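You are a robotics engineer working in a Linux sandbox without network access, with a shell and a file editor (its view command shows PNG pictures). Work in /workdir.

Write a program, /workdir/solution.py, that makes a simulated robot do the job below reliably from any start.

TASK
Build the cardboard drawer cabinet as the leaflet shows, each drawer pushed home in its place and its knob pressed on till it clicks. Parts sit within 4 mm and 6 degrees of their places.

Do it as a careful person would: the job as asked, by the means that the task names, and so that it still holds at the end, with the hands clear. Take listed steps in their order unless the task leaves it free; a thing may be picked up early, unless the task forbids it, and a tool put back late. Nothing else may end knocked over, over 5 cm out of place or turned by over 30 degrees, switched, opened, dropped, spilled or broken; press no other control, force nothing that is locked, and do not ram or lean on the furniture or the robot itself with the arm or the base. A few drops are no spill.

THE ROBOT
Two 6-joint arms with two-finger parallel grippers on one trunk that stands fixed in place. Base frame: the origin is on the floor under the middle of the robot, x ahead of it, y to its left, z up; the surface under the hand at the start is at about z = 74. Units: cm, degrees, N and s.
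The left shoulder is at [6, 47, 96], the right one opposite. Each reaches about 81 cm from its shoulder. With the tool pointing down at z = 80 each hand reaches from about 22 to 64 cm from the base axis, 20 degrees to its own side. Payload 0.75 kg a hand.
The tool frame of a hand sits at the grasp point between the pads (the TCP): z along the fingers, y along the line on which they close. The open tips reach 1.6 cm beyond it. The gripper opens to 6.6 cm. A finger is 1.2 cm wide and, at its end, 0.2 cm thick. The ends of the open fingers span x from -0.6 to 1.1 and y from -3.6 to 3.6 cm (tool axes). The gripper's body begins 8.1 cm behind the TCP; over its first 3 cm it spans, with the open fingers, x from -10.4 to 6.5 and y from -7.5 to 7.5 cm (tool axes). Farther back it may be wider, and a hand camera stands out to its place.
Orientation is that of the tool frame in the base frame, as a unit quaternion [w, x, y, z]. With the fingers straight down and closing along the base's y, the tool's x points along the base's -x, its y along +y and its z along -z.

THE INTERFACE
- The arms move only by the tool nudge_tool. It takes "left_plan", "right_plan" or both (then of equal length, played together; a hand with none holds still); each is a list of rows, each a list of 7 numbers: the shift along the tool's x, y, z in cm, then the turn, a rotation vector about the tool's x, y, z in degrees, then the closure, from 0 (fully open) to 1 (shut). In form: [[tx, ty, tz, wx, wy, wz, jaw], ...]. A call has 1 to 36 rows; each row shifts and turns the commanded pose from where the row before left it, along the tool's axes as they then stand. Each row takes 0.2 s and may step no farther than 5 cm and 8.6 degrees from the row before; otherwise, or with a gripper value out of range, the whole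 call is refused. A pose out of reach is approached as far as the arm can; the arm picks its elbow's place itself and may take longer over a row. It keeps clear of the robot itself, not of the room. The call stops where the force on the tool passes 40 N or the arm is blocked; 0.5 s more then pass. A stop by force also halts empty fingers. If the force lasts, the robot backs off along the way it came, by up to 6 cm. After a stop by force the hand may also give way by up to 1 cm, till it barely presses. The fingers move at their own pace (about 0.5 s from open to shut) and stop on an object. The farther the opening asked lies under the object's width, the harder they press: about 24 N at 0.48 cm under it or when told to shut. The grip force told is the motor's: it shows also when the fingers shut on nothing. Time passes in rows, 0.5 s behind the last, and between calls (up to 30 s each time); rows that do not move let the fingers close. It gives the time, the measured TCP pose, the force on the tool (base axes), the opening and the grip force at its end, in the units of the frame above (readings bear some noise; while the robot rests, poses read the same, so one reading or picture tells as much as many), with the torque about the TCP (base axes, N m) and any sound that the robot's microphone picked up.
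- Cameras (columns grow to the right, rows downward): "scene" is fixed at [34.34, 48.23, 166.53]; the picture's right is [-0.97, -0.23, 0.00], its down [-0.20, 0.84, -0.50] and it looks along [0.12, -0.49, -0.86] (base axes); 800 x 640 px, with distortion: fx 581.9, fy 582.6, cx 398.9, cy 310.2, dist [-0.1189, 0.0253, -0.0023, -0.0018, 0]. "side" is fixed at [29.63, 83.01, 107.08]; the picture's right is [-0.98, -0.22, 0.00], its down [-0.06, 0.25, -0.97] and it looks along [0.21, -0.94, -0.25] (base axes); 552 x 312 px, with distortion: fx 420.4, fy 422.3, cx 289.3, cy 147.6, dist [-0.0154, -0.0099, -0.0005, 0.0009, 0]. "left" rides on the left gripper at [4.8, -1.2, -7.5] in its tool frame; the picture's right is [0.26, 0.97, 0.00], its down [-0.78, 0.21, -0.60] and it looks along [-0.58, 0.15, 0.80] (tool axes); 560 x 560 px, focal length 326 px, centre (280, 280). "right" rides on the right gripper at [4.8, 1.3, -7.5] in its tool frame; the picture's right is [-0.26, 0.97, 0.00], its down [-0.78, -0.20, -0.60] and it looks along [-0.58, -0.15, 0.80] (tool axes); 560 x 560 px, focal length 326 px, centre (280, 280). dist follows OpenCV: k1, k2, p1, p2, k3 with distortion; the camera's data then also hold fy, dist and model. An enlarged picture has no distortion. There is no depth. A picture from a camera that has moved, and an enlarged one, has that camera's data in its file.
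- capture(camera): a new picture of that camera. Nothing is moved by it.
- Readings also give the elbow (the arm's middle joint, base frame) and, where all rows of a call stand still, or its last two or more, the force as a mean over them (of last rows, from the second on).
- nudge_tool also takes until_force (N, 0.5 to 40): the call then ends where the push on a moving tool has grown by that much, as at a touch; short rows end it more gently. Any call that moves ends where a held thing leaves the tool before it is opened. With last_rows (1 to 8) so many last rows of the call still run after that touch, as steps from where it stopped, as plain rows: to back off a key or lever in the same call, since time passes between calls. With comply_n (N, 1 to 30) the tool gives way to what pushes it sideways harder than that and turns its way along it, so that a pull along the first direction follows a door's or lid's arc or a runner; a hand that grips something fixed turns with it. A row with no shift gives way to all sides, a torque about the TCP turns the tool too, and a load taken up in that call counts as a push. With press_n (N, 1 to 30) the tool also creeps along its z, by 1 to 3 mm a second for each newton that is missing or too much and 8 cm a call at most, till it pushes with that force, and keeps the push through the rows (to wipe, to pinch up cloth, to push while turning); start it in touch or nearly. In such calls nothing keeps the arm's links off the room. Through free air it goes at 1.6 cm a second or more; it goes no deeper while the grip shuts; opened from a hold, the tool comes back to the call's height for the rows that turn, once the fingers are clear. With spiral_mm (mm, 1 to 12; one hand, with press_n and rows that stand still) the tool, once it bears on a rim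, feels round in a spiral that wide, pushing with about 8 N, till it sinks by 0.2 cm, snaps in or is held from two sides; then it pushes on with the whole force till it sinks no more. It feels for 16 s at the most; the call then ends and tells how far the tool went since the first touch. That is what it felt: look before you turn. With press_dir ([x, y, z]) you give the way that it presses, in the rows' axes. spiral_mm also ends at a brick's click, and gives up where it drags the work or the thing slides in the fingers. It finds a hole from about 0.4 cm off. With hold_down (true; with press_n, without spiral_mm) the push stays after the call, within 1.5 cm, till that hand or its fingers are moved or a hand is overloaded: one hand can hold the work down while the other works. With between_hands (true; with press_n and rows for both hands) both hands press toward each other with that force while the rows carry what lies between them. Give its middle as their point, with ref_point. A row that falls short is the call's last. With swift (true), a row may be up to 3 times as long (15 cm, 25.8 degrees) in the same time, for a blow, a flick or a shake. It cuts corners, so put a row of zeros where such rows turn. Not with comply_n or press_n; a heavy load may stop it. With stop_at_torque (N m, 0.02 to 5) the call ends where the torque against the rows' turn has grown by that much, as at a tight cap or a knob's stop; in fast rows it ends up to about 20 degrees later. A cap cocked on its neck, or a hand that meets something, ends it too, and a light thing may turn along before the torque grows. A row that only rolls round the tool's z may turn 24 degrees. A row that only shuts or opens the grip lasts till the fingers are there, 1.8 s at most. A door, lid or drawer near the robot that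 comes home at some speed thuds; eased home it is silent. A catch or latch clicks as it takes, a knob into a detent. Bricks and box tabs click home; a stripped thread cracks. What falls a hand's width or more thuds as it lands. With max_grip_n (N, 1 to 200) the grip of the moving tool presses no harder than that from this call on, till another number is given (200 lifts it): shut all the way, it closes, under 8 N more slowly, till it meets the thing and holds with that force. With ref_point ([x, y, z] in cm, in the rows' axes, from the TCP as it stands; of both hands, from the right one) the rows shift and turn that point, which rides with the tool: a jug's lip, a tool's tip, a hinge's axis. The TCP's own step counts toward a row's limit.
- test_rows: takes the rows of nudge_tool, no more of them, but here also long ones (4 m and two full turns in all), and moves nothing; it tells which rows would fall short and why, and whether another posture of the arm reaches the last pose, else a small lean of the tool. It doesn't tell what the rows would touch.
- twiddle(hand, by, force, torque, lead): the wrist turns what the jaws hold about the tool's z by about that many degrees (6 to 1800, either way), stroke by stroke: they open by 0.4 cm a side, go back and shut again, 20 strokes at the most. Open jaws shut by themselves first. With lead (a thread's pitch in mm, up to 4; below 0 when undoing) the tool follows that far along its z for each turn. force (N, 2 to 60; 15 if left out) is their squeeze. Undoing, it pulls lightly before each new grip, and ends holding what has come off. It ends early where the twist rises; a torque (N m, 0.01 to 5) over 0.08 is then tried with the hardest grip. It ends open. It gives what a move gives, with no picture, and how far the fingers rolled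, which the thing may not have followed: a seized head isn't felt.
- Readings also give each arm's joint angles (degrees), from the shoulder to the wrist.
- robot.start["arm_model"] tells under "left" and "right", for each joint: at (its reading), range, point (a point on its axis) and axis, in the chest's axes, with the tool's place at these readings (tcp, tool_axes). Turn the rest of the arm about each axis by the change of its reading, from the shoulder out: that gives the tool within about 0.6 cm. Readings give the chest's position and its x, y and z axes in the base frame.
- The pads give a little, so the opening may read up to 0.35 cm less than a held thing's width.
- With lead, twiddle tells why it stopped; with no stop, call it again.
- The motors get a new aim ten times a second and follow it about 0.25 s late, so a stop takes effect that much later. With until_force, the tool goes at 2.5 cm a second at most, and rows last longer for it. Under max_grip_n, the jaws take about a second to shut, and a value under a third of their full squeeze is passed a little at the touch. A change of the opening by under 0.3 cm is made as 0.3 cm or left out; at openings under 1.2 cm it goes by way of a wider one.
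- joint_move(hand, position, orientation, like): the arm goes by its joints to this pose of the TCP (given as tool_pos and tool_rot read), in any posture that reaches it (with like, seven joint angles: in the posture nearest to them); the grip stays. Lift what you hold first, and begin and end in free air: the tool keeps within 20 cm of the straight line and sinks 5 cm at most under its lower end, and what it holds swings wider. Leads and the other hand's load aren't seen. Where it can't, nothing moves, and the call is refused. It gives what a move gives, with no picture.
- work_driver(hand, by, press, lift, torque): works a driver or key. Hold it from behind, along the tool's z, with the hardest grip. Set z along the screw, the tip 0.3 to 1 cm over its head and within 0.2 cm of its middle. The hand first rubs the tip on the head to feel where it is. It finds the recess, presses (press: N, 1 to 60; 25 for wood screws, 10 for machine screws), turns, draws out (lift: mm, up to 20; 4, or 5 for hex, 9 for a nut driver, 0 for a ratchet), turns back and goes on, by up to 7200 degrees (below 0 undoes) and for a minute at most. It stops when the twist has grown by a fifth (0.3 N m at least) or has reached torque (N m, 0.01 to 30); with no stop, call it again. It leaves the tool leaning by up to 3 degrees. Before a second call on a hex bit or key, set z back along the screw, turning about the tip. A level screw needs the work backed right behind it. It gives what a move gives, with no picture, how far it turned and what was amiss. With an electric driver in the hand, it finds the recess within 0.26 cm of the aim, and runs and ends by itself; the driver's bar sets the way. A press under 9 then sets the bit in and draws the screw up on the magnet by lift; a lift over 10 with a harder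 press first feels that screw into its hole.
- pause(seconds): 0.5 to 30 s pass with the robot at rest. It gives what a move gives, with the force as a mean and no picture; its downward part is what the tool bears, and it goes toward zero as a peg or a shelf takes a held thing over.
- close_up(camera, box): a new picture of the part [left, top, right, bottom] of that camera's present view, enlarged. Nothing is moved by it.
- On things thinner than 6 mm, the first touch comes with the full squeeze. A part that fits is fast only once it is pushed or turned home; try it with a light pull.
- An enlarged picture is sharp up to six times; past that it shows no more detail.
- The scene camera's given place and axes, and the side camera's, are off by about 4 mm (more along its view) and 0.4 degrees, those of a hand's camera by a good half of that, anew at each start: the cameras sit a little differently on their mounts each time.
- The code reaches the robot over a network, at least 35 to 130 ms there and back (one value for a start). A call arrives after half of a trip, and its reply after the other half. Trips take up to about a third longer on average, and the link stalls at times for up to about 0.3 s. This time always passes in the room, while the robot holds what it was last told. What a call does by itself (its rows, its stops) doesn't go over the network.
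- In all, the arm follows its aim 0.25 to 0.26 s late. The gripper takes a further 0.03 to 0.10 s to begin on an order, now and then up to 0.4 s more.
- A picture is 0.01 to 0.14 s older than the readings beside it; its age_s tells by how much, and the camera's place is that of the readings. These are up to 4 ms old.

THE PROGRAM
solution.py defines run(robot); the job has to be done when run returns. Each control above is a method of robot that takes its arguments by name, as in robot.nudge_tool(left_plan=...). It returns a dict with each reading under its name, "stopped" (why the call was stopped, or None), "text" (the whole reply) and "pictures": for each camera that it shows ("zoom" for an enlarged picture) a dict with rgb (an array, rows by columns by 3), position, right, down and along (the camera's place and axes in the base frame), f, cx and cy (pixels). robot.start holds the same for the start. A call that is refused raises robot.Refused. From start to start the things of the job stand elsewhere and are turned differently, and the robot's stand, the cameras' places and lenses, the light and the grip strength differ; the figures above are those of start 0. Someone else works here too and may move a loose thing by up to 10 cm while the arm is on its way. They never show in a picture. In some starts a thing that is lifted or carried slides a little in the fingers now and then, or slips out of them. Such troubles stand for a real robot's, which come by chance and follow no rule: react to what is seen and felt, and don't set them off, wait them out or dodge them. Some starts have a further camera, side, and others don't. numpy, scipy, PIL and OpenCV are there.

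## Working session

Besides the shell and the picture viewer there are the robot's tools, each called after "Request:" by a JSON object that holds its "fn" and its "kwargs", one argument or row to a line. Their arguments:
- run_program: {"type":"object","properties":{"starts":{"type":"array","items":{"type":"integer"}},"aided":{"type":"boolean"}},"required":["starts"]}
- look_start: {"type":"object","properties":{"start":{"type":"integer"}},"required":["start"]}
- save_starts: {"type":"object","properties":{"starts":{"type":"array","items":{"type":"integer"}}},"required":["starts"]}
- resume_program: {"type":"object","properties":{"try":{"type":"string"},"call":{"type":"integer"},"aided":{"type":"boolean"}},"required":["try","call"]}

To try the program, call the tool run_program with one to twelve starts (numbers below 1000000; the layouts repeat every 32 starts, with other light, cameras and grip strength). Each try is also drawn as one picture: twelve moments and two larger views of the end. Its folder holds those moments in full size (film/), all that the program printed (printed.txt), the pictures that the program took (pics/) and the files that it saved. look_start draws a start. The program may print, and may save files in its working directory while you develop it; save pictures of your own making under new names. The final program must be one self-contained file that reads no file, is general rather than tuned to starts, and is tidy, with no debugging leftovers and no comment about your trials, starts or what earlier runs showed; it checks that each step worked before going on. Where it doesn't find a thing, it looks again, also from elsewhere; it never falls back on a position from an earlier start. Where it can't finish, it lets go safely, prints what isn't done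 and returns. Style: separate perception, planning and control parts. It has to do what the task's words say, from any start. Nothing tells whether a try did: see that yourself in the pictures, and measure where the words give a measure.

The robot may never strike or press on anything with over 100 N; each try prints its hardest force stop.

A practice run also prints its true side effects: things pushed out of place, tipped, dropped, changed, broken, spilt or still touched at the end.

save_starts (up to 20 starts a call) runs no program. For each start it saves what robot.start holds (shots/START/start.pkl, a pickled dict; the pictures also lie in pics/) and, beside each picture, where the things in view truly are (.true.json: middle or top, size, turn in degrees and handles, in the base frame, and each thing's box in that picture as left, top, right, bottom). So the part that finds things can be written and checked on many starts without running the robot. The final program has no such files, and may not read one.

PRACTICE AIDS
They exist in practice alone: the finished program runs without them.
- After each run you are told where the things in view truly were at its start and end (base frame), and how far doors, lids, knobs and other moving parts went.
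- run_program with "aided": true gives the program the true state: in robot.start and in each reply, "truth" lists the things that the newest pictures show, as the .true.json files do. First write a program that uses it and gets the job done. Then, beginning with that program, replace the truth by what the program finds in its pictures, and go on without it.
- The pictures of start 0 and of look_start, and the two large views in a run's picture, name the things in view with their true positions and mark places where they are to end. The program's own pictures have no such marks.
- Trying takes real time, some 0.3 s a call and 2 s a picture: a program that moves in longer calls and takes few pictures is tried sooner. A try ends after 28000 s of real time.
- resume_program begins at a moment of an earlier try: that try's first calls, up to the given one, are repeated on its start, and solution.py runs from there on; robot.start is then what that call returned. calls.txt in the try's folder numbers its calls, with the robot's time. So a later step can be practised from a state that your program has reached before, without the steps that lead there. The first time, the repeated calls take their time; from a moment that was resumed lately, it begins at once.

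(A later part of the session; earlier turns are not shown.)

View /workdir/v/m.png

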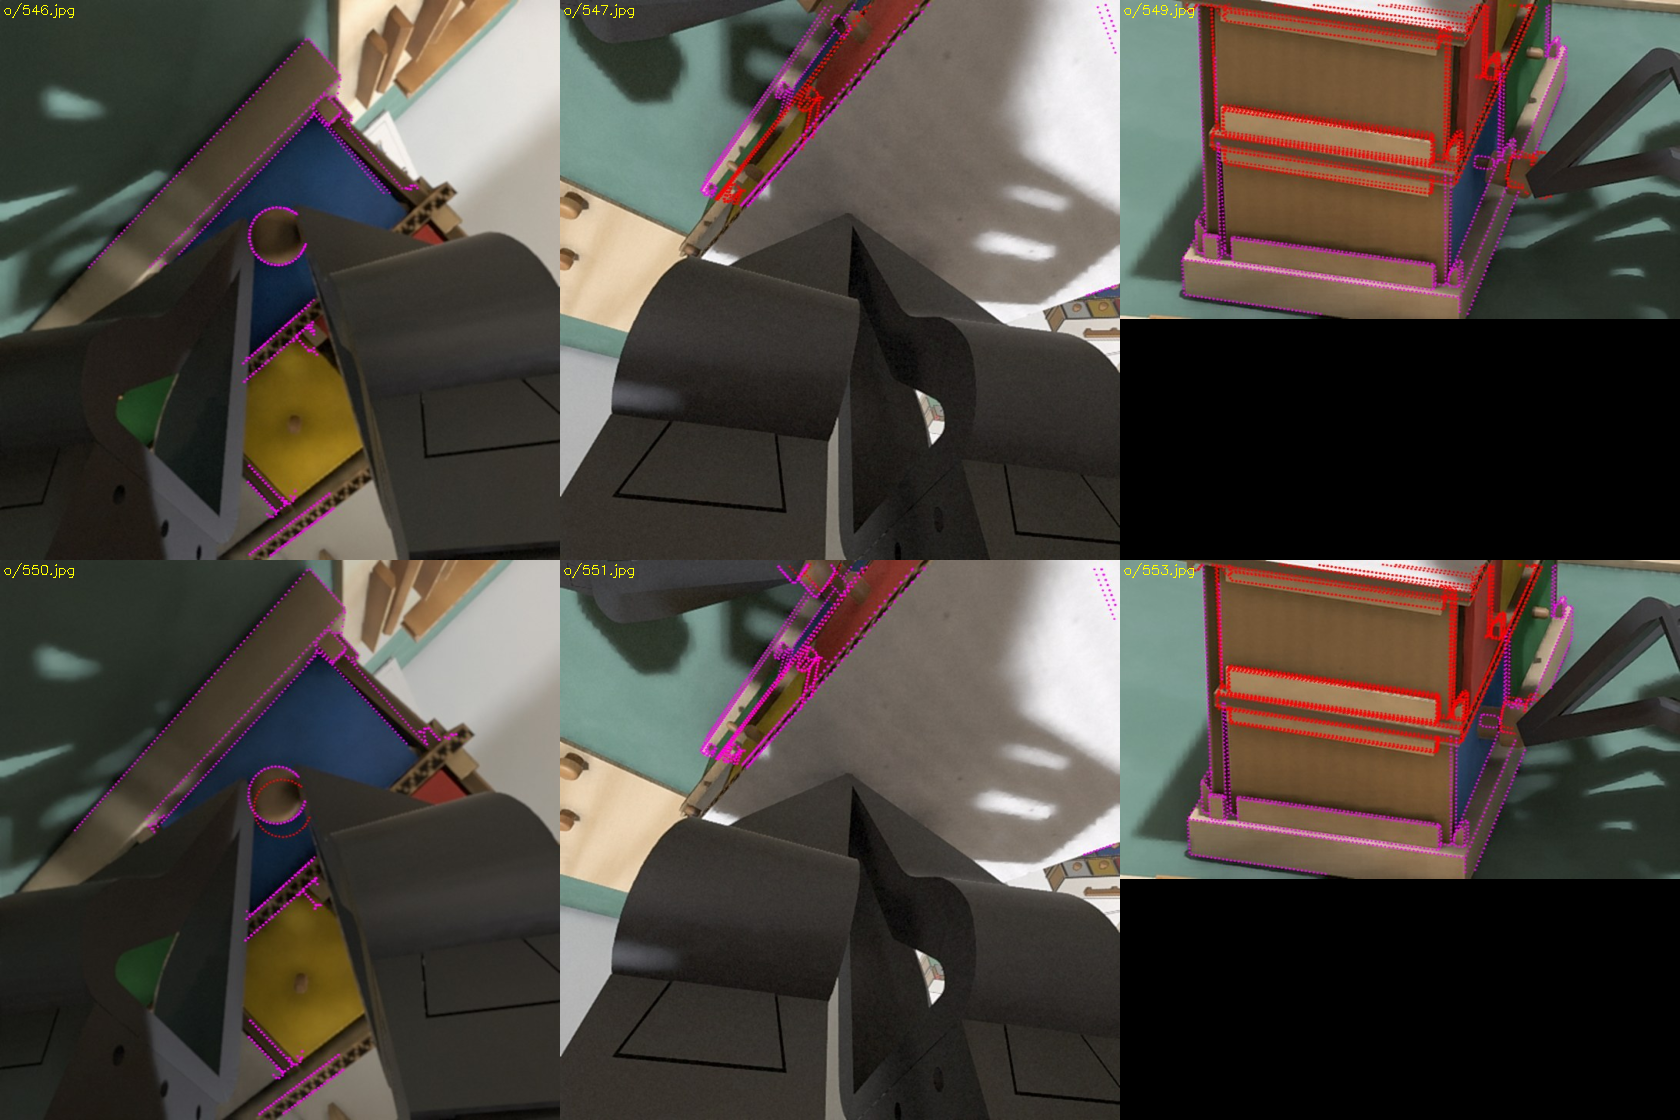

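```bash
cd /workdir; awk '$1>=1014 && $1<=1047' runs/020_start12/moves.txt | sed 's/ q \[[^]]*\]//' | cut -c1-170; grep -n "snap" runs/020_start12/calls.txt | head; sed -n '1030,1036p' runs/020_start12/calls.txt | cut -c1-200;  cat runs/020_start12/printed.txt | tail -5
```

```text
1014 left n 13 dq [ -2.4  24.9 -81.8 -24.4  93.1  -7.9] lead [-1.5  0.7 -0.6  0.3  0.2 -0. ] at [46.9  3.1 94.4] F [-7.7, 6.2, -1.7]
1016 left n 6 dq [-0.5  5.9 -4.6 -0.  -2.5 -1.2] lead [-1.7  0.2  0.4  0.2 -0.7  0.4] at [48.2  1.2 91.4] F [-4.9, 4.6, 0.6]
1017 left n 7 dq [-0.2 -0.1  2.6 -0.5 -3.   1.2] lead [-1.7  0.3  1.2  0.4 -0.4  0.4] at [47.9  0.9 90.2] F [3.8, -4.3, 7.9]
1018 left n 4 dq [-0.1 -0.1  0.1  0.9  0.7  0.1] lead [-1.6  1.4  1.5  0.4  0.3  0.6] at [47.9  1.2 90.1] F [-0.7, 0.5, 13.9]
1019 left n 4 dq [ 0.  -0.1  0.   0.6  0.9  0.1] lead [-1.6  2.7  2.4  0.9  0.5  0.5] at [47.8  1.6 90.1] F [1.6, -2.4, 25.0]
1020 left n 4 dq [-0.3  0.  -0.   1.   0.6 -0.1] lead [-1.3  4.   3.3  1.   0.9  0.5] at [47.7  1.7 90. ] F [5.3, -7.3, 35.6]
1025 right n 2 dq [ 0.   0.6 -0.6 -0.3  0.7 -0.1] lead [-1.   0.1 -0.9  0.7  0.3 -0.6] at [42.3  3.8 78.9] F [-5.5, -5.2, 3.7]
1026 right n 2 dq [-0.   0.3 -0.5  0.2  0.2 -0. ] lead [-1.5 -0.3 -0.7  0.4  0.1 -0.6] at [42.4  4.  78.8] F [-6.3, -3.7, 1.5]
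1027 right n 2 dq [-0.   0.1 -0.1 -0.   0.1  0. ] lead [-1.9 -0.2 -0.6  0.5  0.1 -0.6] at [42.4  4.  78.8] F [-7.8, -4.0, 2.1]
1028 right n 2 dq [ 0.   0.  -0.3  0.5  0.1 -0.4] lead [-2.3 -2.2 -0.4  0.   0.  -0.2] at [42.4  4.1 78.8] F [-6.2, 0.3, -5.9]
1029 right n 2 dq [-0.1 -0.5  0.6 -0.1  0.2 -0.2] lead [-2.6 -2.   0.3  0.3 -0.2 -0.2] at [42.4  4.  79. ] F [-2.2, 8.1, -5.0]
1030 right n 2 dq [-0.  -0.   0.1 -0.2 -0.2  0.1] lead [-2.9  0.1  0.1  0.5 -0.7 -0.4] at [42.4  3.9 79. ] F [-5.8, 3.1, 1.4]
1031 right n 2 dq [ 0.1  0.3 -0.4  0.2 -0.2 -0.4] lead [-3.  -0.1 -0.5  0.2 -0.4  0. ] at [42.4  3.9 78.8] F [-10.7, -5.1, 3.9]
1036 right n 2 dq [ 0.2  0.4 -0.5  1.1 -0.5 -0.6] lead [-3.1 -0.3 -0.2 -0.2 -0.4  0.1] at [42.5  3.9 78.8] F [-9.6, -4.4, 2.6]
1037 right n 2 dq [-0.  -0.2  0.4 -0.  -0.1 -0.1] lead [-3.1 -2.1  0.4  0.  -0.4  0.1] at [42.4  3.8 78.8] F [-3.5, 9.0, -6.4]
1038 right n 2 dq [-0.7 -0.2  0.1 -0.8 -0.1  0. ] lead [-2.4 -1.9  0.3 -0.3 -0.3  0. ] at [43.1  3.4 79.1] F [-2.6, 7.2, -6.8]
1039 right n 2 dq [ 0.   0.1 -0.1 -0.1 -0.1  0.4] lead [-2.4 -0.1 -0.5  0.5 -0.3 -0.4] at [43.1  3.4 79.1] F [-9.2, -5.5, 3.6]
1040 right n 2 dq [-0.  -0.   0.1  0.   0.2  0.2] lead [-2.4  0.  -0.5  0.7  0.1 -0.4] at [43.1  3.4 79.1] F [-7.0, -3.6, 4.3]
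1041 right n 2 dq [ 0.   0.1 -0.3  0.5  0.   0.3] lead [-1.9 -0.1 -0.3  0.4  0.1 -0.6] at [43.1  3.5 79. ] F [-5.6, -1.2, 2.7]
1046 right n 2 dq [-0.1 -0.4  1.4 -2.2  0.7  0.4] lead [-1.7 -2.   0.2  0.5  0.  -0.9] at [43.1  3.5 79. ] F [-1.1, 8.1, -5.2]
1047 right n 4 dq [ 0.   0.2 -0.6  0.9  0.  -0.7] lead [-3.   0.2 -1.   0.4  0.6 -1. ] at [43.1  3.6 79. ] F [-15.6, -13.4, 8.1]
1030 1409.2 s nudge_tool
1031 1410.2 s nudge_tool
1032 1410.4 s capture
1033 1410.6 s capture
1034 1410.8 s close_up
1035 1411.0 s close_up
1036 1414.9 s nudge_tool
Could not fit the blue knob this time: the knob has slipped out of the right hand
Could not straighten the roof this time: the left arm finds no way
Could not straighten the roof this time: the roof does not sit in its place
Could not fit the blue knob this time: the hand does not stay on the roof
Could not fit the blue knob this time: the hand does not stay on the roof
```

```bash
cd /workdir; ls runs/020_start12/pics | grep -E "^10(2[0-9]|3[0-9]|4[0-9])" | grep png | tr '\n' ' '; ls runs/020_start12/pics | wc -l; ls runs/020_start12/pics | tail -3;  ls runs/020_start12/m | grep -E "^(542|546|550|554)" | tr '\n' ' '
```

```text
1020_zoom.png 1023_left.png 1024_right.png 1028_left.png 1029_right.png 1034_left.png 1035_right.png 1037_left.png 1038_right.png 1040_left.png 1041_right.png 1042_zoom.png 1043_zoom.png 1046_right.png 1049_right.png 1526
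996_left.png
997_right.json
997_right.png
542_back_815.pkl 542_blue_drawer_817.pkl 542_deck_814.pkl 542_knob_818.pkl 542_plinth_813.pkl 542_roof_816.pkl 546_back_821.pkl 546_blue_drawer_823.pkl 546_deck_820.pkl 546_knob_824.pkl 546_plinth_819.pkl 546_roof_822.pkl 550_back_827.pkl 550_blue_drawer_829.pkl 550_deck_826.pkl 550_knob_830.pkl 550_plinth_825.pkl 550_roof_828.pkl 554_back_833.pkl 554_blue_drawer_835.pkl 554_deck_832.pkl 554_knob_836.pkl 554_plinth_831.pkl 554_roof_834.pkl 
```

```bash
cd /workdir; python - <<'E'
import cv2,numpy as np
out=[]
for n in ('1035_zoom','1045_zoom'):
    import glob
    print(glob.glob('runs/020_start12/pics/103[2-5]*png'),glob.glob('runs/020_start12/pics/104[2-5]*png'))
    break
ims=[cv2.imread('runs/020_start12/o/%d.jpg'%n) for n in (545,549,553,557)]
print([i.shape for i in ims])
h=min(i.shape[0] for i in ims)
cr=[cv2.resize(i[int(.35*i.shape[0]):int(.7*i.shape[0]),int(.55*i.shape[1]):int(.85*i.shape[1])],(640,420),interpolation=cv2.INTER_CUBIC) for i in ims]
cv2.imwrite('v/m.png',np.vstack([np.hstack(cr[:2]),np.hstack(cr[2:])]))
E
```

```text
['runs/020_start12/pics/1034_left.png', 'runs/020_start12/pics/1035_right.png'] ['runs/020_start12/pics/1042_zoom.png', 'runs/020_start12/pics/1043_zoom.png']
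[(410, 718, 3), (410, 718, 3), (410, 718, 3), (410, 718, 3)]
```

View /workdir/v/m.png

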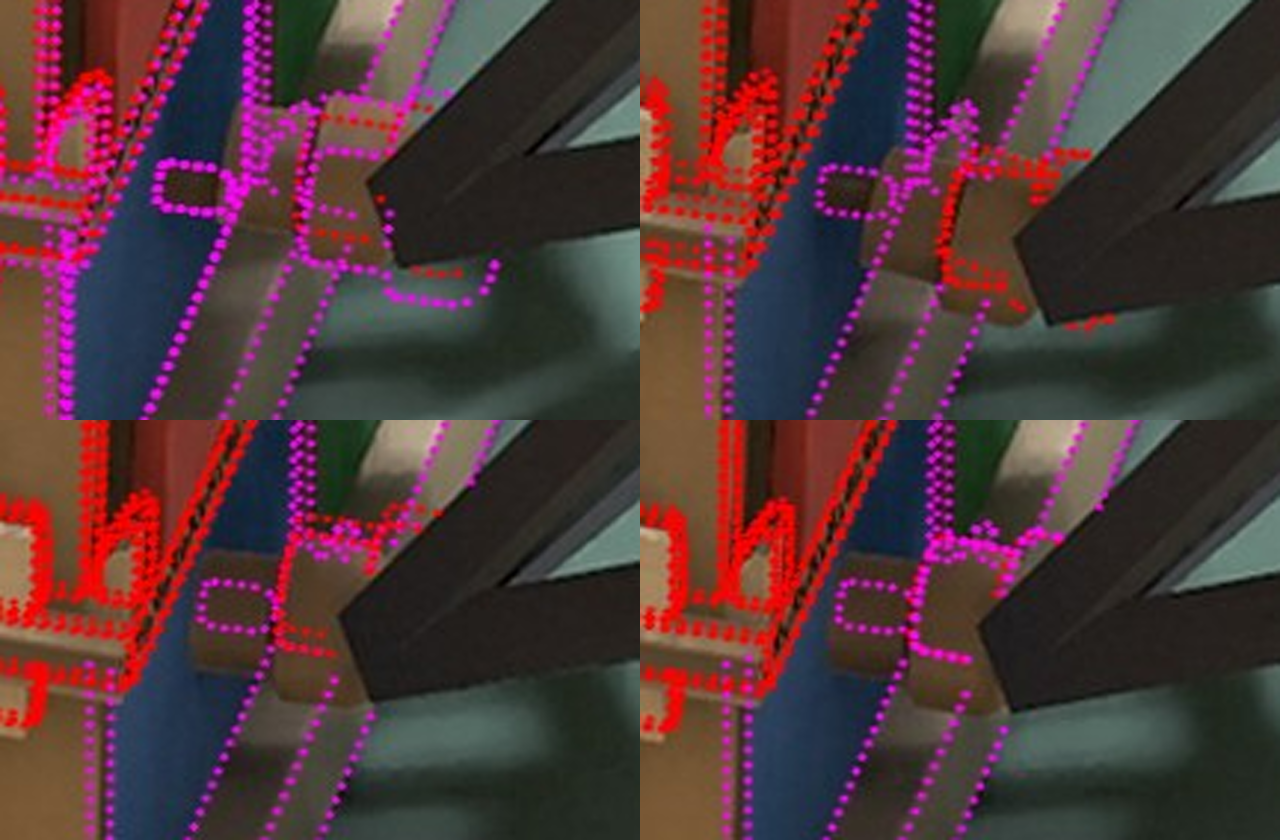

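```bash
cd /workdir; cat src/e2_eyes.py
```

```text
from e1_search import *  # dev

# =============================================================================
# Perception, part 5: taking pictures and updating the belief from them
# =============================================================================

WORK_AREA = np.array([[19.0, -68.0], [71.0, 56.0]])


@dataclass
class Sight:
    """What one picture says of a thing: whether enough of it is in view, whether it is there, and the fit."""

    in_view: bool
    found: bool
    fit: Fit
    colour: float = 0.0
    surprise: float = 0.0


def agreement(sights):
    """From 0 to 1, how well a thing fits in all those pictures that it is in."""
    sights = [sight for sight in sights if sight.in_view]
    return sum(s.fit.count * s.fit.support * min(0.5 + s.colour, 1) for s in sights) / max(sum(s.fit.count for s in sights), 1)


class Eyes:
    def __init__(self, robot, world):
        self.robot, self.world = robot, world
        self.gains = {name: [view.gains] for name, view in world.lenses.items()}
        self.fixed = [name for name in world.cameras if name not in world.hands]
        for side in world.hands:
            self.check_fingers(self.restamp(world.lenses[side]))

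    def shoot(self, camera, points=None, margin=2.0):
        """A new view from the camera. A fixed one's is enlarged round the points, and None if they are out of its sight."""
        world = self.world
        if camera in world.hands:
            picture = self.robot.capture(camera=camera)["pictures"][camera]
        else:
            lens, seen = world.lenses[camera], apply(inverse(world.cameras[camera].pose), points)
            pixels = lens.project_distorted(seen)
            if np.mean(lens.inside(pixels) & (seen[:, 2] > 2)) < 0.2:
                return None
            low, high = pixels.min(0).clip(0, lens.size), pixels.max(0).clip(0, lens.size)
            half = lens.size / 2 * np.clip(((high - low + 2 * margin * lens.f / seen[:, 2].mean()) / lens.size).max(), 1 / 6, 1)
            middle = np.clip((low + high) / 2, half, lens.size - half)
            box = [int(v) for v in (*np.ceil(middle - half), *np.floor(middle + half))]
            picture = self.robot.close_up(camera=camera, box=box)["pictures"]["zoom"]
        view = View(picture, camera, self.gains[camera])
        if camera in world.hands:
            world.hands[camera].arm.note(view.given @ inverse(world.mounts[camera]))
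        for hand in world.hands.values():
            hand.catch_up()
        return self.restamp(view)

    def shots(self, cameras, things):
        """New views of the things from those of the cameras that have them in sight."""
        points = np.concatenate([apply(thing.pose, thing.shape.vertices) for thing in things])
        return list(filter(None, [self.shoot(camera, points) for camera in dict.fromkeys(cameras)]))

    def restamp(self, view):
        """Gives a view that was just taken the camera's and the arms' poses as they are now believed."""
        view.pose = self.world.cameras[view.camera].pose
        view.arms = [body for hand in self.world.hands.values() for body in hand.bodies()[: 1 if hand.side == view.camera else 4]]
        return view

    def overview(self, cameras, area):
        """Enlarged views from fixed cameras that together cover an area of the table."""
        (x0, y0), (x1, y1) = area
        cuts = np.linspace(y0, y1, 2 + int((y1 - y0) / 44))
        tiles = [np.mgrid[x0:x1:4j, a:b:4j, TABLE_TOP : TABLE_TOP + 8 : 2j].reshape(3, -1).T for a, b in itertools.pairwise(cuts)]
        return list(filter(None, [self.shoot(camera, tile, 1.0) for camera in cameras for tile in tiles]))

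    def blockers(self, view, thing):
        """All else that may hide the thing, in the camera's axes."""
        world = self.world
        others = [other for other in world.things if other is not thing]
        bodies = [(other.shape, other.pose) for other in others if not other.firm]
        back = inverse(view.pose)
        return [(shape, back @ T) for shape, T in bodies + view.arms]

    def sight(self, view, thing, doubt=None):
        """Fits the thing near where it is believed to be (within the given doubt, or the belief's), without changing the belief."""
        belief = self.world.belief
        T, slopes = belief.relative(self.world.cameras[view.camera], thing)
        doubt = (belief.doubt(slopes) if doubt is None else doubt) + carried(spread(0.06, 0.3), pose(-thing.shape.middle))
        blockers = in_the_way(thing.shape, T, self.blockers(self.restamp(view), thing))
        fit = fit_shape(view, thing.shape, T, doubt, blockers)
        if fit.count < FEWEST_POINTS:
            return Sight(False, False, fit)
        colour = colour_agreement(view, thing.shape, fit.pose, blockers)
        return Sight(True, fit.support > GOOD_SUPPORT and (colour > GOOD_COLOUR or fit.count * (fit.support - GOOD_SUPPORT) > 25), fit, colour)

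    def accept(self, view, node, fit, middle, floor=1.0):
        belief = self.world.belief
        T, slopes = belief.relative(self.world.cameras[view.camera], node)
        surprise = belief.fuse(slopes, *fit.evidence(T, floor**2 * carried(spread(0.025, 0.12), pose(-middle))))
        self.restamp(view)
        return surprise

    def check(self, view, thing, doubt=None):
        """Updates the belief if the thing shows where it should."""
        sight = self.sight(view, thing, doubt)
        if sight.found:
            sight.surprise = self.accept(view, thing, sight.fit, thing.shape.middle)
        return sight

    def measure(self, views, thing, leeway):
        """Updates the belief from views of one moment. If the thing fits much better elsewhere within the leeway (a covariance),
        it is taken to have moved there. Returns whether it was found, or None if it is not in view."""
        belief, before = self.world.belief, self.world.belief.save()
        sights = {view: sight for view in views if view.shows(thing) > 0.1 and (sight := self.check(view, thing)).in_view}
        if not sights:
            return None
        if agreement(sights.values()) < 0.43 or any(sight.surprise > 30 or not sight.found for sight in sights.values()):
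            bar, best, believed = max(agreement(sights.values()) + 0.1, 0.42), belief.save(), thing.local
            caution = 0.006 * min(400 / sum(sight.fit.count for sight in sights.values()), 1)
            twins = [(other.shape, other.pose) for other in self.world.things if other.kind is thing.kind and other is not thing]
            for first in sorted(sights, key=lambda view: sights[view].fit.support - 0.001 * sights[view].fit.count)[:2]:
                belief.restore(before)
                thing.loosen(leeway)
                allowed = belief.covariance[thing.columns, thing.columns] + spread(0.05, 0.3)
                again = {view: self.check(view, thing) for view in sorted(sights, key=lambda view: view is not first)}
                again[first] = self.sight(first, thing) if len(again) > 1 else again[first]
                step = step_between(believed, thing.local)
                if agreement(again.values()) > bar + caution * min(step @ np.linalg.solve(allowed, step), 30) and has_room(thing.kind, thing.pose, twins):
                    bar, best, sights = agreement(again.values()), belief.save(), again
            belief.restore(best)
        found = [view for view, sight in sights.items() if sight.found]
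        if found and not thing.certain:
            self.tell_apart(found, thing, [sights[view].fit for view in found])
        return bool(found) and agreement(sights.values()) > GOOD_SUPPORT - 0.03

    def tell_apart(self, views, thing, fits):
        """Weighs the fits against the thing's look-alikes, and turns the thing round if one of them is better."""
        shape, leads = thing.shape, 0.0
        doubt = carried(spread(0.15, 1.5), pose(-shape.middle))
        for view, fit in zip(views, fits):
            blockers = in_the_way(shape, fit.pose, self.blockers(self.restamp(view), thing))
            merits = np.array([fit_shape(view, shape, fit.pose @ move, doubt, blockers).merit for move in [np.eye(4), *thing.kind.lookalikes]])
            leads += merits[1:] - merits[0]
        clear = min(1.1 * shape.radius, 7.0)
        thing.certain = abs(max(leads)) > clear
        if max(leads) > 0.6 * clear:
            thing.shift_by(thing.kind.lookalikes[np.argmax(leads)], doubt)
            for view in views:
                self.check(view, thing)

    def check_fingers(self, view):
        """Learns from the open fingers how the hand's camera sits."""
        hand = self.world.hands[view.camera]
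        T, slopes = self.world.belief.relative(self.world.cameras[view.camera], hand)
        fit = fit_shape(view, Shape(finger_tips(hand.arm.opening)), T, self.world.belief.doubt(slopes) + spread(0.03, 0.1))
        if fit.support > 0.35:
            self.accept(view, hand, fit, FINGERTIP, 2.0)

    def look_for(self, models, views, area):
        """Searches the views for the models and adds what is found to the world."""
        world = self.world
        for view in views:
            view.pose = world.cameras[view.camera].pose if view.camera in self.fixed else view.pose
        search = Search(views, world.obstacles())
        for group in ([model for model in models if model is not KNOB], [model for model in models if model is KNOB]):
            for find in search.find_all(group, *area):
                for kind, T in RACKED if find.model is RACK else [(find.model, np.eye(4))]:
                    self.adopt(kind, find.pose @ T, carried(find.covariance, T), find.margin, views)

    def find_cabinet(self, views, area):
        """Searches the views for the plinth with all that is built on it; it is taken not to have been turned round."""
        plinth = self.world.plinth
        parts = [plinth, *self.world.built()]
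        model = Model("cabinet", [solid.placed(inverse(plinth.pose) @ part.pose) for part in parts for solid in part.kind.shape.solids], [Z])
        find = Search(views, self.world.obstacles(parts)).find(model, *area)
        if find is not None:
            across = find.pose[:3, 0] * np.sign(find.pose[:3, 0] @ plinth.pose[:3, 0])
            T = flat_pose(*find.pose[:2, 3], TABLE_TOP, heading(across))
            plinth.reset(None, T, resting_doubt(PLINTH, T, 0.6, 2.0))

    def adopt(self, kind, T, covariance, margin, views):
        """Adds a part that was found. What fixed cameras alone have seen of it shares their error."""
        near = covariance + carried(spread(0.15, 1.0), pose(-kind.shape.middle))
        fixed = all(view.camera in self.fixed for view in views)
        if kind is PLINTH:
            T, near = flat_pose(*T[:2, 3], TABLE_TOP, heading(T[:3, 0])), resting_doubt(kind, T, 0.6, 1.5)
        thing = self.world.add(kind, T, near + resting_doubt(kind, T, 2.0 if fixed else 0.3, 1.0))
        thing.certain = not kind.lookalikes or (margin > min(4 * kind.shape.radius, 14) and kind is not ROOF)
        for view in views if fixed else ():
            self.check(view, thing, near)
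```

```bash
cd /workdir; cat src/d_belief.py
```

```text
from c_edges import *  # dev

# =============================================================================
# Perception, part 2: one Kalman filter for the robot's errors and all poses
# =============================================================================


def spread(shifts, degrees):
    """A covariance of steps from standard deviations in cm and degrees (one number or three each)."""
    return np.diag(np.concatenate([np.broadcast_to(shifts, 3), np.broadcast_to(degrees, 3) * DEG]) ** 2)


def carried(covariance, T):
    """A covariance of steps along the axes of A, as one along the axes of A @ T."""
    return step_map(T) @ covariance @ step_map(T).T


class Belief:
    """The joint covariance of small corrections to all members; each member has six."""

    def __init__(self):
        self.members, self.covariance = [], np.zeros((0, 0))

    def enrol(self, member):
        self.members.append(member)
        self.covariance = np.pad(self.covariance, (0, 6))
        return slice(len(self.covariance) - 6, len(self.covariance))

    def restart(self, columns, covariance):
        self.fade(columns, 0.0, covariance)

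    def fade(self, columns, kept, added):
        self.covariance[columns] *= kept
        self.covariance[:, columns] *= kept
        self.covariance[columns, columns] += added

    def save(self):
        return self.covariance.copy(), [dict(vars(member)) for member in self.members]

    def restore(self, saved):
        self.covariance = saved[0].copy()
        for member, values in zip(self.members, saved[1]):
            vars(member).update(values)

    def relative(self, observer, target):
        """The target's pose in the observer's axes, and how the corrections step it."""
        (A, slopes_a), (B, slopes_b) = observer.locate(), target.locate()
        T = inverse(A) @ B
        return T, slopes_b - step_map(T) @ slopes_a

    def doubt(self, slopes):
        return slopes @ self.covariance @ slopes.T

    def fuse(self, slopes, information, pull):
        """Takes in evidence on a step (its information and its pull at zero); surprising evidence counts less."""
        doubt = self.doubt(slopes)
        surprise = pull @ np.linalg.pinv(information + information @ doubt @ information, 1e-9, hermitian=True) @ pull
        weight = min(1.0, 16 / max(surprise, 1e-9)) ** 2
        gain = self.covariance @ slopes.T @ np.linalg.inv(np.eye(6) + weight * information @ doubt) * weight
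        self.covariance -= gain @ information @ slopes @ self.covariance
        self.covariance = (self.covariance + self.covariance.T) / 2
        for member, step in zip(self.members, (gain @ pull).reshape(-1, 6)):
            member.correct(step)
        return surprise


class Node:
    """Something with an uncertain pose in the axes of its parent (None for the base frame)."""

    def __init__(self, belief, parent, local, covariance):
        self.belief, self.columns = belief, belief.enrol(self)
        self.reset(parent, local, covariance)

    def reset(self, parent, local, covariance):
        self.parent, self.local = parent, local
        self.belief.restart(self.columns, covariance)

    def loosen(self, covariance):
        self.belief.fade(self.columns, 1.0, covariance)

    def correct(self, step):
        self.local = moved(self.local, step)

    def locate(self):
        slopes = np.zeros((6, len(self.belief.covariance)))
        slopes[:, self.columns] = np.eye(6)
        if self.parent is None:
            return self.local, slopes
        T, above = self.parent.locate()
        return T @ self.local, slopes + step_map(self.local) @ above

    @property
    def pose(self):
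        return self.local if self.parent is None else self.parent.pose @ self.local


class Linkage:
    """Where an arm's joints put its tool, given that each of them reads wrong by an unknown angle."""

    def __init__(self, belief, arm):
        self.belief, self.arm, self.columns = belief, arm, belief.enrol(self)
        self.offsets = np.zeros(6)
        belief.restart(self.columns, np.diag(np.array([0.9, 0.6, 0.6, 1.8, 1.0, 3.5]) ** 2) * DEG**2)

    def correct(self, step):
        self.offsets = self.offsets + step

    def locate(self):
        slopes = np.zeros((6, len(self.belief.covariance)))
        slopes[:, self.columns] = self.arm.kinematics.jacobian(self.arm.q + self.offsets)
        return self.pose, slopes

    @property
    def pose(self):
        return self.arm.kinematics.tool(self.arm.q + self.offsets)


class Hand(Node):
    """The true tool frame. Beyond the joints' offsets it wanders a little as the arm moves."""

    WANDER = spread(0.13, 0.3)

    def __init__(self, belief, arm):
        super().__init__(belief, Linkage(belief, arm), np.eye(4), self.WANDER)
        self.arm, self.side, self.last = arm, arm.side, arm.q
        self.load, self.grasp, self.slack = None, None, 0.0

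    def catch_up(self):
        travel, self.last = np.abs(self.arm.q - self.last).sum(), self.arm.q
        kept = math.exp(-travel / (90 * DEG))
        self.local = blend(np.eye(4), self.local, kept)
        self.belief.fade(self.columns, kept, (1 - kept**2) * self.WANDER)
        self.belief.fade(self.parent.columns, 1.0, np.eye(6) * min(travel, 2.0) * (0.015 * DEG) ** 2)

    @property
    def angles(self):
        return self.arm.q + self.parent.offsets

    def reading_for(self, T, like):
        """What the joints have to read for the true tool to be at T."""
        return self.arm.kinematics.nearest(T @ inverse(self.local), like + self.parent.offsets) - self.parent.offsets

    def bodies(self):
        return self.arm.kinematics.bodies(self.angles, self.arm.opening)


class Thing(Node):
    """A part of the kit. It lies loose (no parent), is held (a hand) or is built in (the part that it sits on).
    A firm part is measured as a piece of its parent's shape."""

    def __init__(self, belief, kind, T, covariance):
        super().__init__(belief, None, T, covariance)
        self.kind, self.shape, self.place, self.firm = kind, kind.shape, None, False
        self.certain, self.misses = True, 0

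    def shift_by(self, move, added):
        """Takes the thing to lie at a pose that is given in its own axes."""
        self.reset(self.parent, self.local @ move, carried(self.belief.covariance[self.columns, self.columns], move) + added)

    def detach(self, parent, covariance):
        """Leaves the thing where it is, but from now on with another parent."""
        self.reset(parent, self.pose if parent is None else inverse(parent.pose) @ self.pose, covariance)

    @property
    def middle(self):
        return apply(self.pose, self.shape.middle)

    @property
    def loose(self):
        return self.parent is None


def resting_doubt(kind, T, sideways, yaw, height=0.05, tilt=0.3):
    """The covariance for a part that rests at T."""
    level = pose(apply(T, kind.shape.middle))
    return carried(spread((sideways, sideways, height), (tilt, tilt, yaw)), inverse(level) @ T)


def grip_doubt(thing, slide, swing, skew=0.8):
    """The covariance for a held part: it may slide and swing between the pads, but hardly skew."""
    return carried(spread((slide, 0.04, slide), (skew, swing, skew)), pose(-FINGERTIP) @ thing.local)


def play_of(thing):
    """The covariance for a part in its place: the back can lean in its slot, and the others can slide."""
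    if thing.kind is BACK:
        return carried(spread((0.05, 0.02, 0.01), (2.5, 0.03, 0.1)), shift(0, -BACK_LINE, -LOWER_FLOOR) @ thing.local)
    if thing.kind in (DECK, ROOF):
        return spread((0.05, 0.2, 0.02), (0.1, 0.1, 0.2))
    return carried(spread((0.1, 0.25, 0.02), (0.1, 0.1, 1.0)), pose(-thing.shape.middle))


def offset_of(thing):
    """How far a part's middle lies from its place."""
    return ((thing.local - thing.place.pose) @ pose(thing.shape.middle))[:3, 3]


class World:
    """All that is believed: hands, cameras, parts and the table."""

    def __init__(self, arms, start):
        self.belief = Belief()
        self.hands = {side: Hand(self.belief, arm) for side, arm in arms.items()}
        self.cameras, self.mounts, self.lenses = {}, {}, {}
        for name, picture in start["pictures"].items():
            view = self.lenses[name] = View(picture, name, [])
            if name in self.hands:
                self.mounts[name] = inverse(arms[name].read) @ view.given
                self.cameras[name] = Node(self.belief, self.hands[name], self.mounts[name], spread((0.17, 0.17, 0.25), 0.3))
            else:
                self.cameras[name] = Node(self.belief, None, view.given, spread((0.45, 0.45, 0.9), 0.45))
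        self.things, self.plinth, self.table = [], None, None
        self.last_seen, self.lost = {}, []

    def add(self, kind, T, covariance):
        self.things.append(Thing(self.belief, kind, T, covariance))
        if kind is PLINTH:
            self.plinth = self.things[-1]
        return self.things[-1]

    def forget(self, thing):
        """Drops a part that is not where it was believed to be."""
        self.last_seen[thing.kind] = thing.middle
        if isinstance(thing.parent, Hand):
            thing.parent.load = None
        self.things.remove(thing)
        self.lost.append(thing.kind)

    def loose(self, kind=None):
        return [thing for thing in self.things if thing.loose and kind in (None, thing.kind)]

    def missing(self):
        """The kinds of all parts whose whereabouts are not known."""
        kinds = [PLINTH] + [place.kind for place in LEAFLET]
        for thing in self.things:
            kinds.remove(thing.kind)
        return kinds

    def built(self):
        return [thing for thing in self.things if thing.place is not None]

    def frame(self):
        """The parts of the cabinet's frame that can move a little on the plinth."""
        return [thing for thing in self.built() if thing.kind in (BACK, DECK, ROOF)]

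    def part_at(self, name):
        return next((thing for thing in self.built() if thing.place.name == name), None)

    def host_of(self, place):
        return self.plinth if place.host is None else self.part_at(place.host.name)

    def rebuild(self):
        """Gives each part the shape that it makes with the firm parts on it."""
        for host in self.things:
            firm = [solid.placed(thing.local) for thing in self.things if thing.firm and thing.parent is host for solid in thing.shape.solids]
            host.shape = Shape(host.kind.shape.solids + firm) if firm else host.kind.shape

    def jostle(self, things):
        """Allows for the cabinet having been touched: it may have slid, and its frame and these parts may have moved within their play."""
        self.plinth.loosen(resting_doubt(PLINTH, self.plinth.pose, 0.1, 0.5, 0, 0))
        for thing in self.built():
            if thing in self.frame() or thing in things:
                thing.reset(thing.parent, thing.local, play_of(thing))

    def obstacles(self, without=()):
        """Each part's own shape and pose."""
        return [(thing.kind.shape, thing.pose) for thing in self.things if thing not in without]
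```

```bash
cd /workdir; sed -n '1,279p' src/c_edges.py
```

```text
from f_kinematics import *  # dev

# =============================================================================
# Perception, part 1: fitting a known shape to the edges in a picture
# =============================================================================


def white_balance(rgb, earlier):
    """Gains that give the lit table its own colour. A camera keeps its cast, so its earlier gains (which this adds to) decide the hue."""
    rgb = rgb[::4, ::4].reshape(-1, 3).astype(np.float32)
    tones = tone(rgb)
    table = rgb[(tones[:, 1] < -0.18) & (tones[:, 1] > -0.68) & (np.abs(tones[:, 2] + 0.05) < 0.25) & (rgb[:, 1] > 85)]
    shows_table = len(table) > 0.015 * len(rgb)
    if shows_table:
        earlier.append(np.float32(TEAL) / np.median(table[table[:, 1] >= np.median(table[:, 1])], axis=0))
    gains = np.float32(earlier or [(1, 1, 1)])
    hues = gains / gains[:, 1:2]
    hue = np.median(hues, axis=0)
    return hue * (gains[-1, 1] if shows_table and np.abs(hues[-1] - hue).max() < 0.08 else np.median(gains[:, 1]))


class View:
    """A picture without distortion. Beside the given pose of the camera it keeps the believed one, and the arms' shapes."""

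    def __init__(self, picture, camera, earlier_gains):
        self.camera = camera
        u, _, vt = np.linalg.svd(np.column_stack([picture["right"], picture["down"], picture["along"]]))
        self.given = pose(picture["position"], u @ vt)
        self.pose, self.arms = self.given, []
        self.f, self.centre = float(picture["f"]), np.array([picture["cx"], picture["cy"]]) - 0.5
        self.rgb = np.ascontiguousarray(picture["rgb"])
        self.size = np.array(self.rgb.shape[1::-1])
        self.distortion = np.zeros(5) if picture.get("dist") is None else np.array(picture["dist"], float)
        if self.distortion.any():
            K = np.array([[self.f, 0, self.centre[0]], [0, self.f, self.centre[1]], [0, 0, 1]])
            lens = K.copy()
            lens[1, 1] = picture.get("fy", self.f)
            maps = cv2.initUndistortRectifyMap(lens, self.distortion, None, K, tuple(self.size), cv2.CV_32FC1)
            self.rgb = cv2.remap(self.rgb, *maps, cv2.INTER_CUBIC, borderMode=cv2.BORDER_REPLICATE)
        self.gains, self.levels = white_balance(self.rgb, earlier_gains), []

    def level(self, n):
        """The picture's tones at 1 / 2**n of its size."""
        if not self.levels:
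            self.levels.append(tone(cv2.GaussianBlur(self.rgb * self.gains, (0, 0), 0.8)))
        while len(self.levels) <= n:
            self.levels.append(cv2.pyrDown(self.levels[-1]))
        return self.levels[n]

    def project(self, points):
        """Pixels of points that are given in the camera's axes."""
        return self.f * points[..., :2] / np.maximum(points[..., 2:], 0.1) + self.centre

    def project_distorted(self, points):
        """The same in the picture as the camera gives it."""
        xy = points[..., :2] / np.maximum(points[..., 2:], 0.1)
        r2 = np.minimum((xy**2).sum(-1, keepdims=True), 1.0)
        return self.f * xy * (1 + self.distortion[0] * r2 + self.distortion[1] * r2**2) + self.centre

    def rays(self, pixels):
        xy = (np.asarray(pixels, float) - self.centre) / self.f
        return np.concatenate([xy, np.ones_like(xy[..., :1])], axis=-1)

    def inside(self, pixels, margin=2):
        return np.all((pixels >= margin) & (pixels <= self.size - 1 - margin), axis=-1)

    def shows(self, thing):
        """The share of a thing's corners that lie within the picture."""
        seen = apply(inverse(self.pose) @ thing.pose, thing.shape.vertices)
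        return np.mean(self.inside(self.project(seen)) & (seen[:, 2] > 2))


def hidden(points, blockers, shrink=0.02):
    """Which points (camera axes) lie behind one of the (shape, pose in the camera) pairs."""
    covered = np.zeros(len(points), bool)
    for shape, T in blockers:
        back = inverse(T)
        covered |= shape.cast(back[:3, 3], points @ back[:3, :3].T, shrink)[0] < 1
    return covered


@dataclass
class Outline:
    """Points on the visible edges of a shape, and how a step of the shape moves them across."""

    points: np.ndarray
    pixels: np.ndarray
    normals: np.ndarray
    slopes: np.ndarray
    spacing: float


def showing_edges(shape, eye):
    facing = np.einsum("esk,ek->es", shape.sides, eye - shape.ends[:, 0]) > 0
    return np.flatnonzero(np.where(shape.creases, facing.any(1), facing[:, 0] != facing[:, 1]))


def outline_of(view, shape, T, blockers=(), count=500, spacing=4.0):
    edges = showing_edges(shape, inverse(T)[:3, 3])
    ends = apply(T, shape.ends[edges])
    ahead = (ends[..., 2] > 0.5).any(1)
    edges, ends = edges[ahead], ends[ahead]
    lengths = np.minimum(np.linalg.norm(np.diff(view.project(ends), axis=1)[:, 0], axis=1), 3 * view.size.max())
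    spacing = max(spacing, lengths.sum() / (4 * count))
    n = np.floor(lengths / spacing + 0.6).astype(int)
    edge = np.repeat(edges, n)
    share = (np.arange(n.sum()) - np.repeat(np.cumsum(n) - n, n) + 0.5) / np.repeat(n, n)
    run = shape.ends[edge, 1] - shape.ends[edge, 0]
    points = shape.ends[edge, 0] + share[:, None] * run
    seen = apply(T, points)
    keep = np.flatnonzero((seen[:, 2] > 1) & view.inside(view.project(seen), 4))
    keep = keep[~hidden(seen[keep], [(shape, T), *blockers])]
    if len(keep) > count:
        keep, spacing = keep[np.linspace(0, len(keep) - 1, count).astype(int)], spacing * len(keep) / count
    points, seen, run = points[keep], seen[keep], run[keep] @ T[:3, :3].T
    tangents = unit(run[:, :2] - seen[:, :2] * (run[:, 2] / seen[:, 2])[:, None])
    normals = np.column_stack([-tangents[:, 1], tangents[:, 0]])
    push = np.column_stack([normals, -(normals * seen[:, :2]).sum(1) / seen[:, 2]]) * (view.f / seen[:, 2:])
    push = push @ T[:3, :3]
    return Outline(points, view.project(seen), normals, np.hstack([push, np.cross(points, push)]), spacing)


def render(view, pixels, scene):
    """Paint (nan where nothing is known), normal in the base frame and depth of the nearest thing at each pixel."""
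    rays = view.rays(pixels.reshape(-1, 2))
    nearest, paints = np.full(len(rays), np.inf), np.full((len(rays), 3), np.nan, np.float32)
    normals = np.zeros((len(rays), 3))
    for shape, T in scene:
        back = inverse(T)
        reach, plane = shape.cast(back[:3, 3], rays @ back[:3, :3].T)
        front = np.flatnonzero((reach < nearest) & (reach > 0))
        nearest[front], paints[front] = reach[front], np.where(shape.plain[:, None], shape.paints, np.nan)[plane[front]]
        normals[front] = shape.planes[plane[front], :3] @ (view.pose @ T)[:3, :3].T
    size = pixels.shape[:-1]
    return paints.reshape(*size, 3), normals.reshape(*size, 3), np.minimum(nearest, 1e4).reshape(size)


@dataclass
class Peaks:
    """For each outline point the edges found across it (offset in pixels, strength from 0 to 1), and its worth."""

    offsets: np.ndarray
    strengths: np.ndarray
    worth: np.ndarray


def edge_peaks(view, outline, scene, level, reach, keep):
    """Looks across each outline point for edges with the tones that the scene would have on both sides."""
    taps = np.array([-2.2, -1.1, -0.25, 0.25, 1.1, 2.2])
    paints, facing, depth = render(view, outline.pixels[:, None] + 2**level * taps[:, None] * outline.normals[:, None], scene)
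    wanted = shaded(paints, 0.75 * (1 - np.maximum(facing[..., 2], -0.4)))
    jumps = np.nan_to_num(np.linalg.norm(np.diff(wanted, axis=1), axis=2)) + 0.4 * np.diff(np.isnan(wanted[..., 0]), axis=1)
    jumps += 0.15 * np.linalg.norm(np.diff(facing, axis=1), axis=2) + 0.12 * (np.abs(np.diff(depth, axis=1)) > 0.3 + 0.01 * 2**level * depth[:, 1:])
    jumps *= [0.4, 1, 1, 1, 0.4]
    bias = jumps @ (taps[1:] + taps[:-1]) / 2 / (jumps.sum(1) + 1e-6)
    worth = np.minimum(jumps.sum(1) / 0.45, 1) * np.minimum(2.5 * jumps[:, 2] / (jumps.sum(1) + 1e-6), 1)
    low, high = (wanted[:, 0] + wanted[:, 1]) / 2, (wanted[:, 4] + wanted[:, 5]) / 2

    across = np.arange(-reach - 2, reach + 3, dtype=np.float32)
    normals = outline.normals.astype(np.float32)
    line = (outline.pixels / 2**level + bias[:, None] * normals).astype(np.float32)[:, None] + across[:, None] * normals[:, None]
    along = normals[:, None, ::-1] * np.float32([1, -1])
    image = view.level(level)
    rows = [cv2.remap(image, line + np.float32(d) * along, None, cv2.INTER_LINEAR, borderMode=cv2.BORDER_REPLICATE) for d in (-3, -1.5, 0, 1.5, 3)]
    profile = sum(rows) / len(rows)
    slope = np.linalg.norm(profile[:, 2:] - profile[:, :-2], axis=2) / 2
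    sideways = np.linalg.norm(rows[3] + rows[4] - rows[0] - rows[1], axis=2)[:, 2:-2] / 9
    before, here, after = slope[:, :-2], slope[:, 1:-1], slope[:, 2:]
    clean = np.maximum(here - 0.7 * sideways, 0) ** 2
    strength = np.where((here > before) & (here >= after), clean / (clean + 0.02**2), 0)
    offset = across[2:-2] + 0.5 * (before - after) / np.minimum(before - 2 * here + after, -1e-9)

    seen_low, seen_high = profile[:, :-4], profile[:, 4:]
    change, due = seen_high - seen_low, np.nan_to_num(high - low)[:, None]
    known = np.isfinite(high - low)[:, :1]
    due_colour = np.linalg.norm(due[..., 1:], axis=2)
    wrong = known * (np.linalg.norm(change[..., 1:] - 0.8 * due[..., 1:], axis=2) / (0.12 + 0.3 * due_colour + 0.12 * np.abs(change[..., 0]))) ** 2
    wrong += 8 * np.minimum(due[..., 0] ** 2, 0.3) * (change[..., 0] * due[..., 0] < 0) / (1 + 4 * due_colour)
    for seen, side in ((seen_low, low), (seen_high, high)):
        miss = np.nan_to_num(np.linalg.norm(seen[..., 1:] - side[:, None, 1:], axis=2))
        wrong += (np.maximum(miss - 0.2 - 0.3 * np.nan_to_num(np.linalg.norm(side[:, None, 1:], axis=2)), 0) / 0.2) ** 2
    strength *= 0.06 + 0.94 * np.exp(-0.5 * wrong)
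    best = np.argsort(-strength, axis=1)[:, :keep]
    return Peaks(np.take_along_axis(offset, best, 1).clip(-reach - 1, reach + 1), np.take_along_axis(strength, best, 1), worth)


@dataclass
class Fit:
    """A shape's pose in the camera's axes, with what the edges alone tell about it.
    The support is the share of its outline that lies on edges; the merit is the length that does, less some that doesn't."""

    pose: np.ndarray
    information: np.ndarray
    pull: np.ndarray
    support: float
    count: int
    merit: float = 0.0

    def evidence(self, T, noise):
        """Information and pull on a step from T, allowing for so much further noise."""
        soften = np.linalg.inv(np.eye(6) + self.information @ noise)
        return soften @ self.information, soften @ (self.pull + self.information @ step_between(T, self.pose))


def climb(slopes, peaks, steps, mean, stiffness, widths, weight):
    """Improves several guesses of the step at once, over ever narrower edges."""
    for width in widths:
        miss = peaks.offsets[None] - (steps @ slopes.T)[:, :, None]
        likely = peaks.strengths[None] * np.exp(-0.5 * (miss / width) ** 2)
        total = likely.sum(2)
        trust = weight * peaks.worth / (total + 0.15) / width**2
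        information = np.einsum("gn,ni,nj->gij", total * trust, slopes, slopes, optimize=True)
        pull = ((likely * miss).sum(2) * trust) @ slopes
        change = np.linalg.solve(information + stiffness, (pull + (mean - steps) @ stiffness)[..., None])[..., 0]
        steps = steps + change
    off = steps - mean
    merit = weight * np.log1p(likely.max(2) / 0.15) @ peaks.worth - 0.5 * np.einsum("gi,ij,gj->g", off, stiffness, off)
    return steps, merit, information, pull - np.einsum("gij,gj->gi", information, change), likely.max(2)


def best_guesses(slopes, peaks, reach, mean, covariance, rng, count):
    """Draws steps from the prior and returns distinct ones that put most of the outline on edges."""
    pick = np.linspace(0, len(slopes) - 1, min(len(slopes), 160)).astype(int)
    slopes, offsets, strengths = slopes[pick], peaks.offsets[pick], peaks.strengths[pick]
    grid = np.arange(-reach - 6, reach + 7)
    table = (strengths[:, :, None] * np.exp(-0.5 * ((offsets[:, :, None] - grid) / 1.8) ** 2)).max(1)
    table = (np.log1p(table / 0.3) * peaks.worth[pick, None]).astype(np.float32)
    table -= 0.5 * ndimage.uniform_filter1d(table, 15, axis=1)
    root = np.linalg.cholesky(covariance + 1e-12 * np.eye(6))
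    white = rng.normal(size=(2500, 6)) * rng.uniform(0.3, 1.6, (2500, 1))
    white[0] = 0
    for spread in (0.3, 0.12, None):
        moves = ((mean + white @ root.T) @ slopes.T).astype(np.float32)
        cells = np.clip(np.rint(moves - grid[0]), 0, len(grid) - 1).astype(int)
        merit = table[np.arange(len(slopes)), cells].mean(1) - 0.003 * (white**2).sum(1)
        chosen = []
        for i in np.argsort(-merit)[:300]:
            if not chosen or np.sqrt(((moves[chosen] - moves[i]) ** 2).mean(1)).min() > 1.2:
                chosen.append(i)
                if len(chosen) == (20 if spread else count):
                    break
        white = white[chosen]
        if spread:
            white = np.concatenate([white, np.repeat(white, 50, 0) + spread * rng.normal(size=(50 * len(white), 6))])
    return mean + white @ root.T


def fit_shape(view, shape, prior, covariance, blockers=(), search=True):
    """The pose near the prior (camera axes; covariance along the shape's axes) at which shape and picture agree best."""
    rng = np.random.default_rng(1)
    stiffness = np.linalg.inv(covariance + 1e-10 * np.eye(6))
    T, doubt, level = prior, covariance, None
    for _ in range(7):
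        outline = outline_of(view, shape, T, blockers, spacing=3.0)
        n = len(outline.points)
        if n < 12:
            return Fit(prior, np.zeros((6, 6)), np.zeros(6), 0.0, n)
        spread = 3 * np.sqrt(np.percentile(np.einsum("ni,ij,nj->n", outline.slopes, doubt, outline.slopes), 80))
        first, last = level is None, level == 0
        extent = np.ptp(outline.pixels, axis=0).max()
        coarsest = int(np.clip(np.log2(max(extent, 1) / 45), 0, 3))
        level = int(np.clip(np.ceil(np.log2(max(spread, 1) / 24)), 0, coarsest)) if first else max(level - 1, 0)
        reach = int(np.clip(spread / 2**level, 4, 60))
        peaks = edge_peaks(view, outline, [(shape, T), *blockers], level, reach, min(3 + reach // 4, 12))
        slopes, mean = outline.slopes / 2**level, step_between(T, prior)
        weight = min(1.0, 60 / n)
        if search and not last and reach > 4:
            steps = best_guesses(slopes, peaks, reach, mean * first, doubt, rng, 8)
        else:
            steps = np.zeros((1, 6))
        widths = (1.0, 0.8, 0.7, 0.7) if last else (2.0, 1.6, 1.3, 1.0, 1.0, 0.8, 0.8)
        steps, merit, information, pull, hits = climb(slopes, peaks, steps, mean, stiffness, widths, weight)
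        k = np.argmax(merit)
        T = moved(T, steps[k])
        if last:
            break
        doubt = np.linalg.inv(stiffness + information[k] * 2.0 / (weight * n * 3))
    merit = (hits[k] - 0.4) @ peaks.worth * outline.spacing * apply(T, shape.middle)[2] / view.f
    return Fit(T, information[k], pull[k], float(hits[k] @ peaks.worth / (peaks.worth.sum() + 1)), int(peaks.worth.sum()), merit)
```

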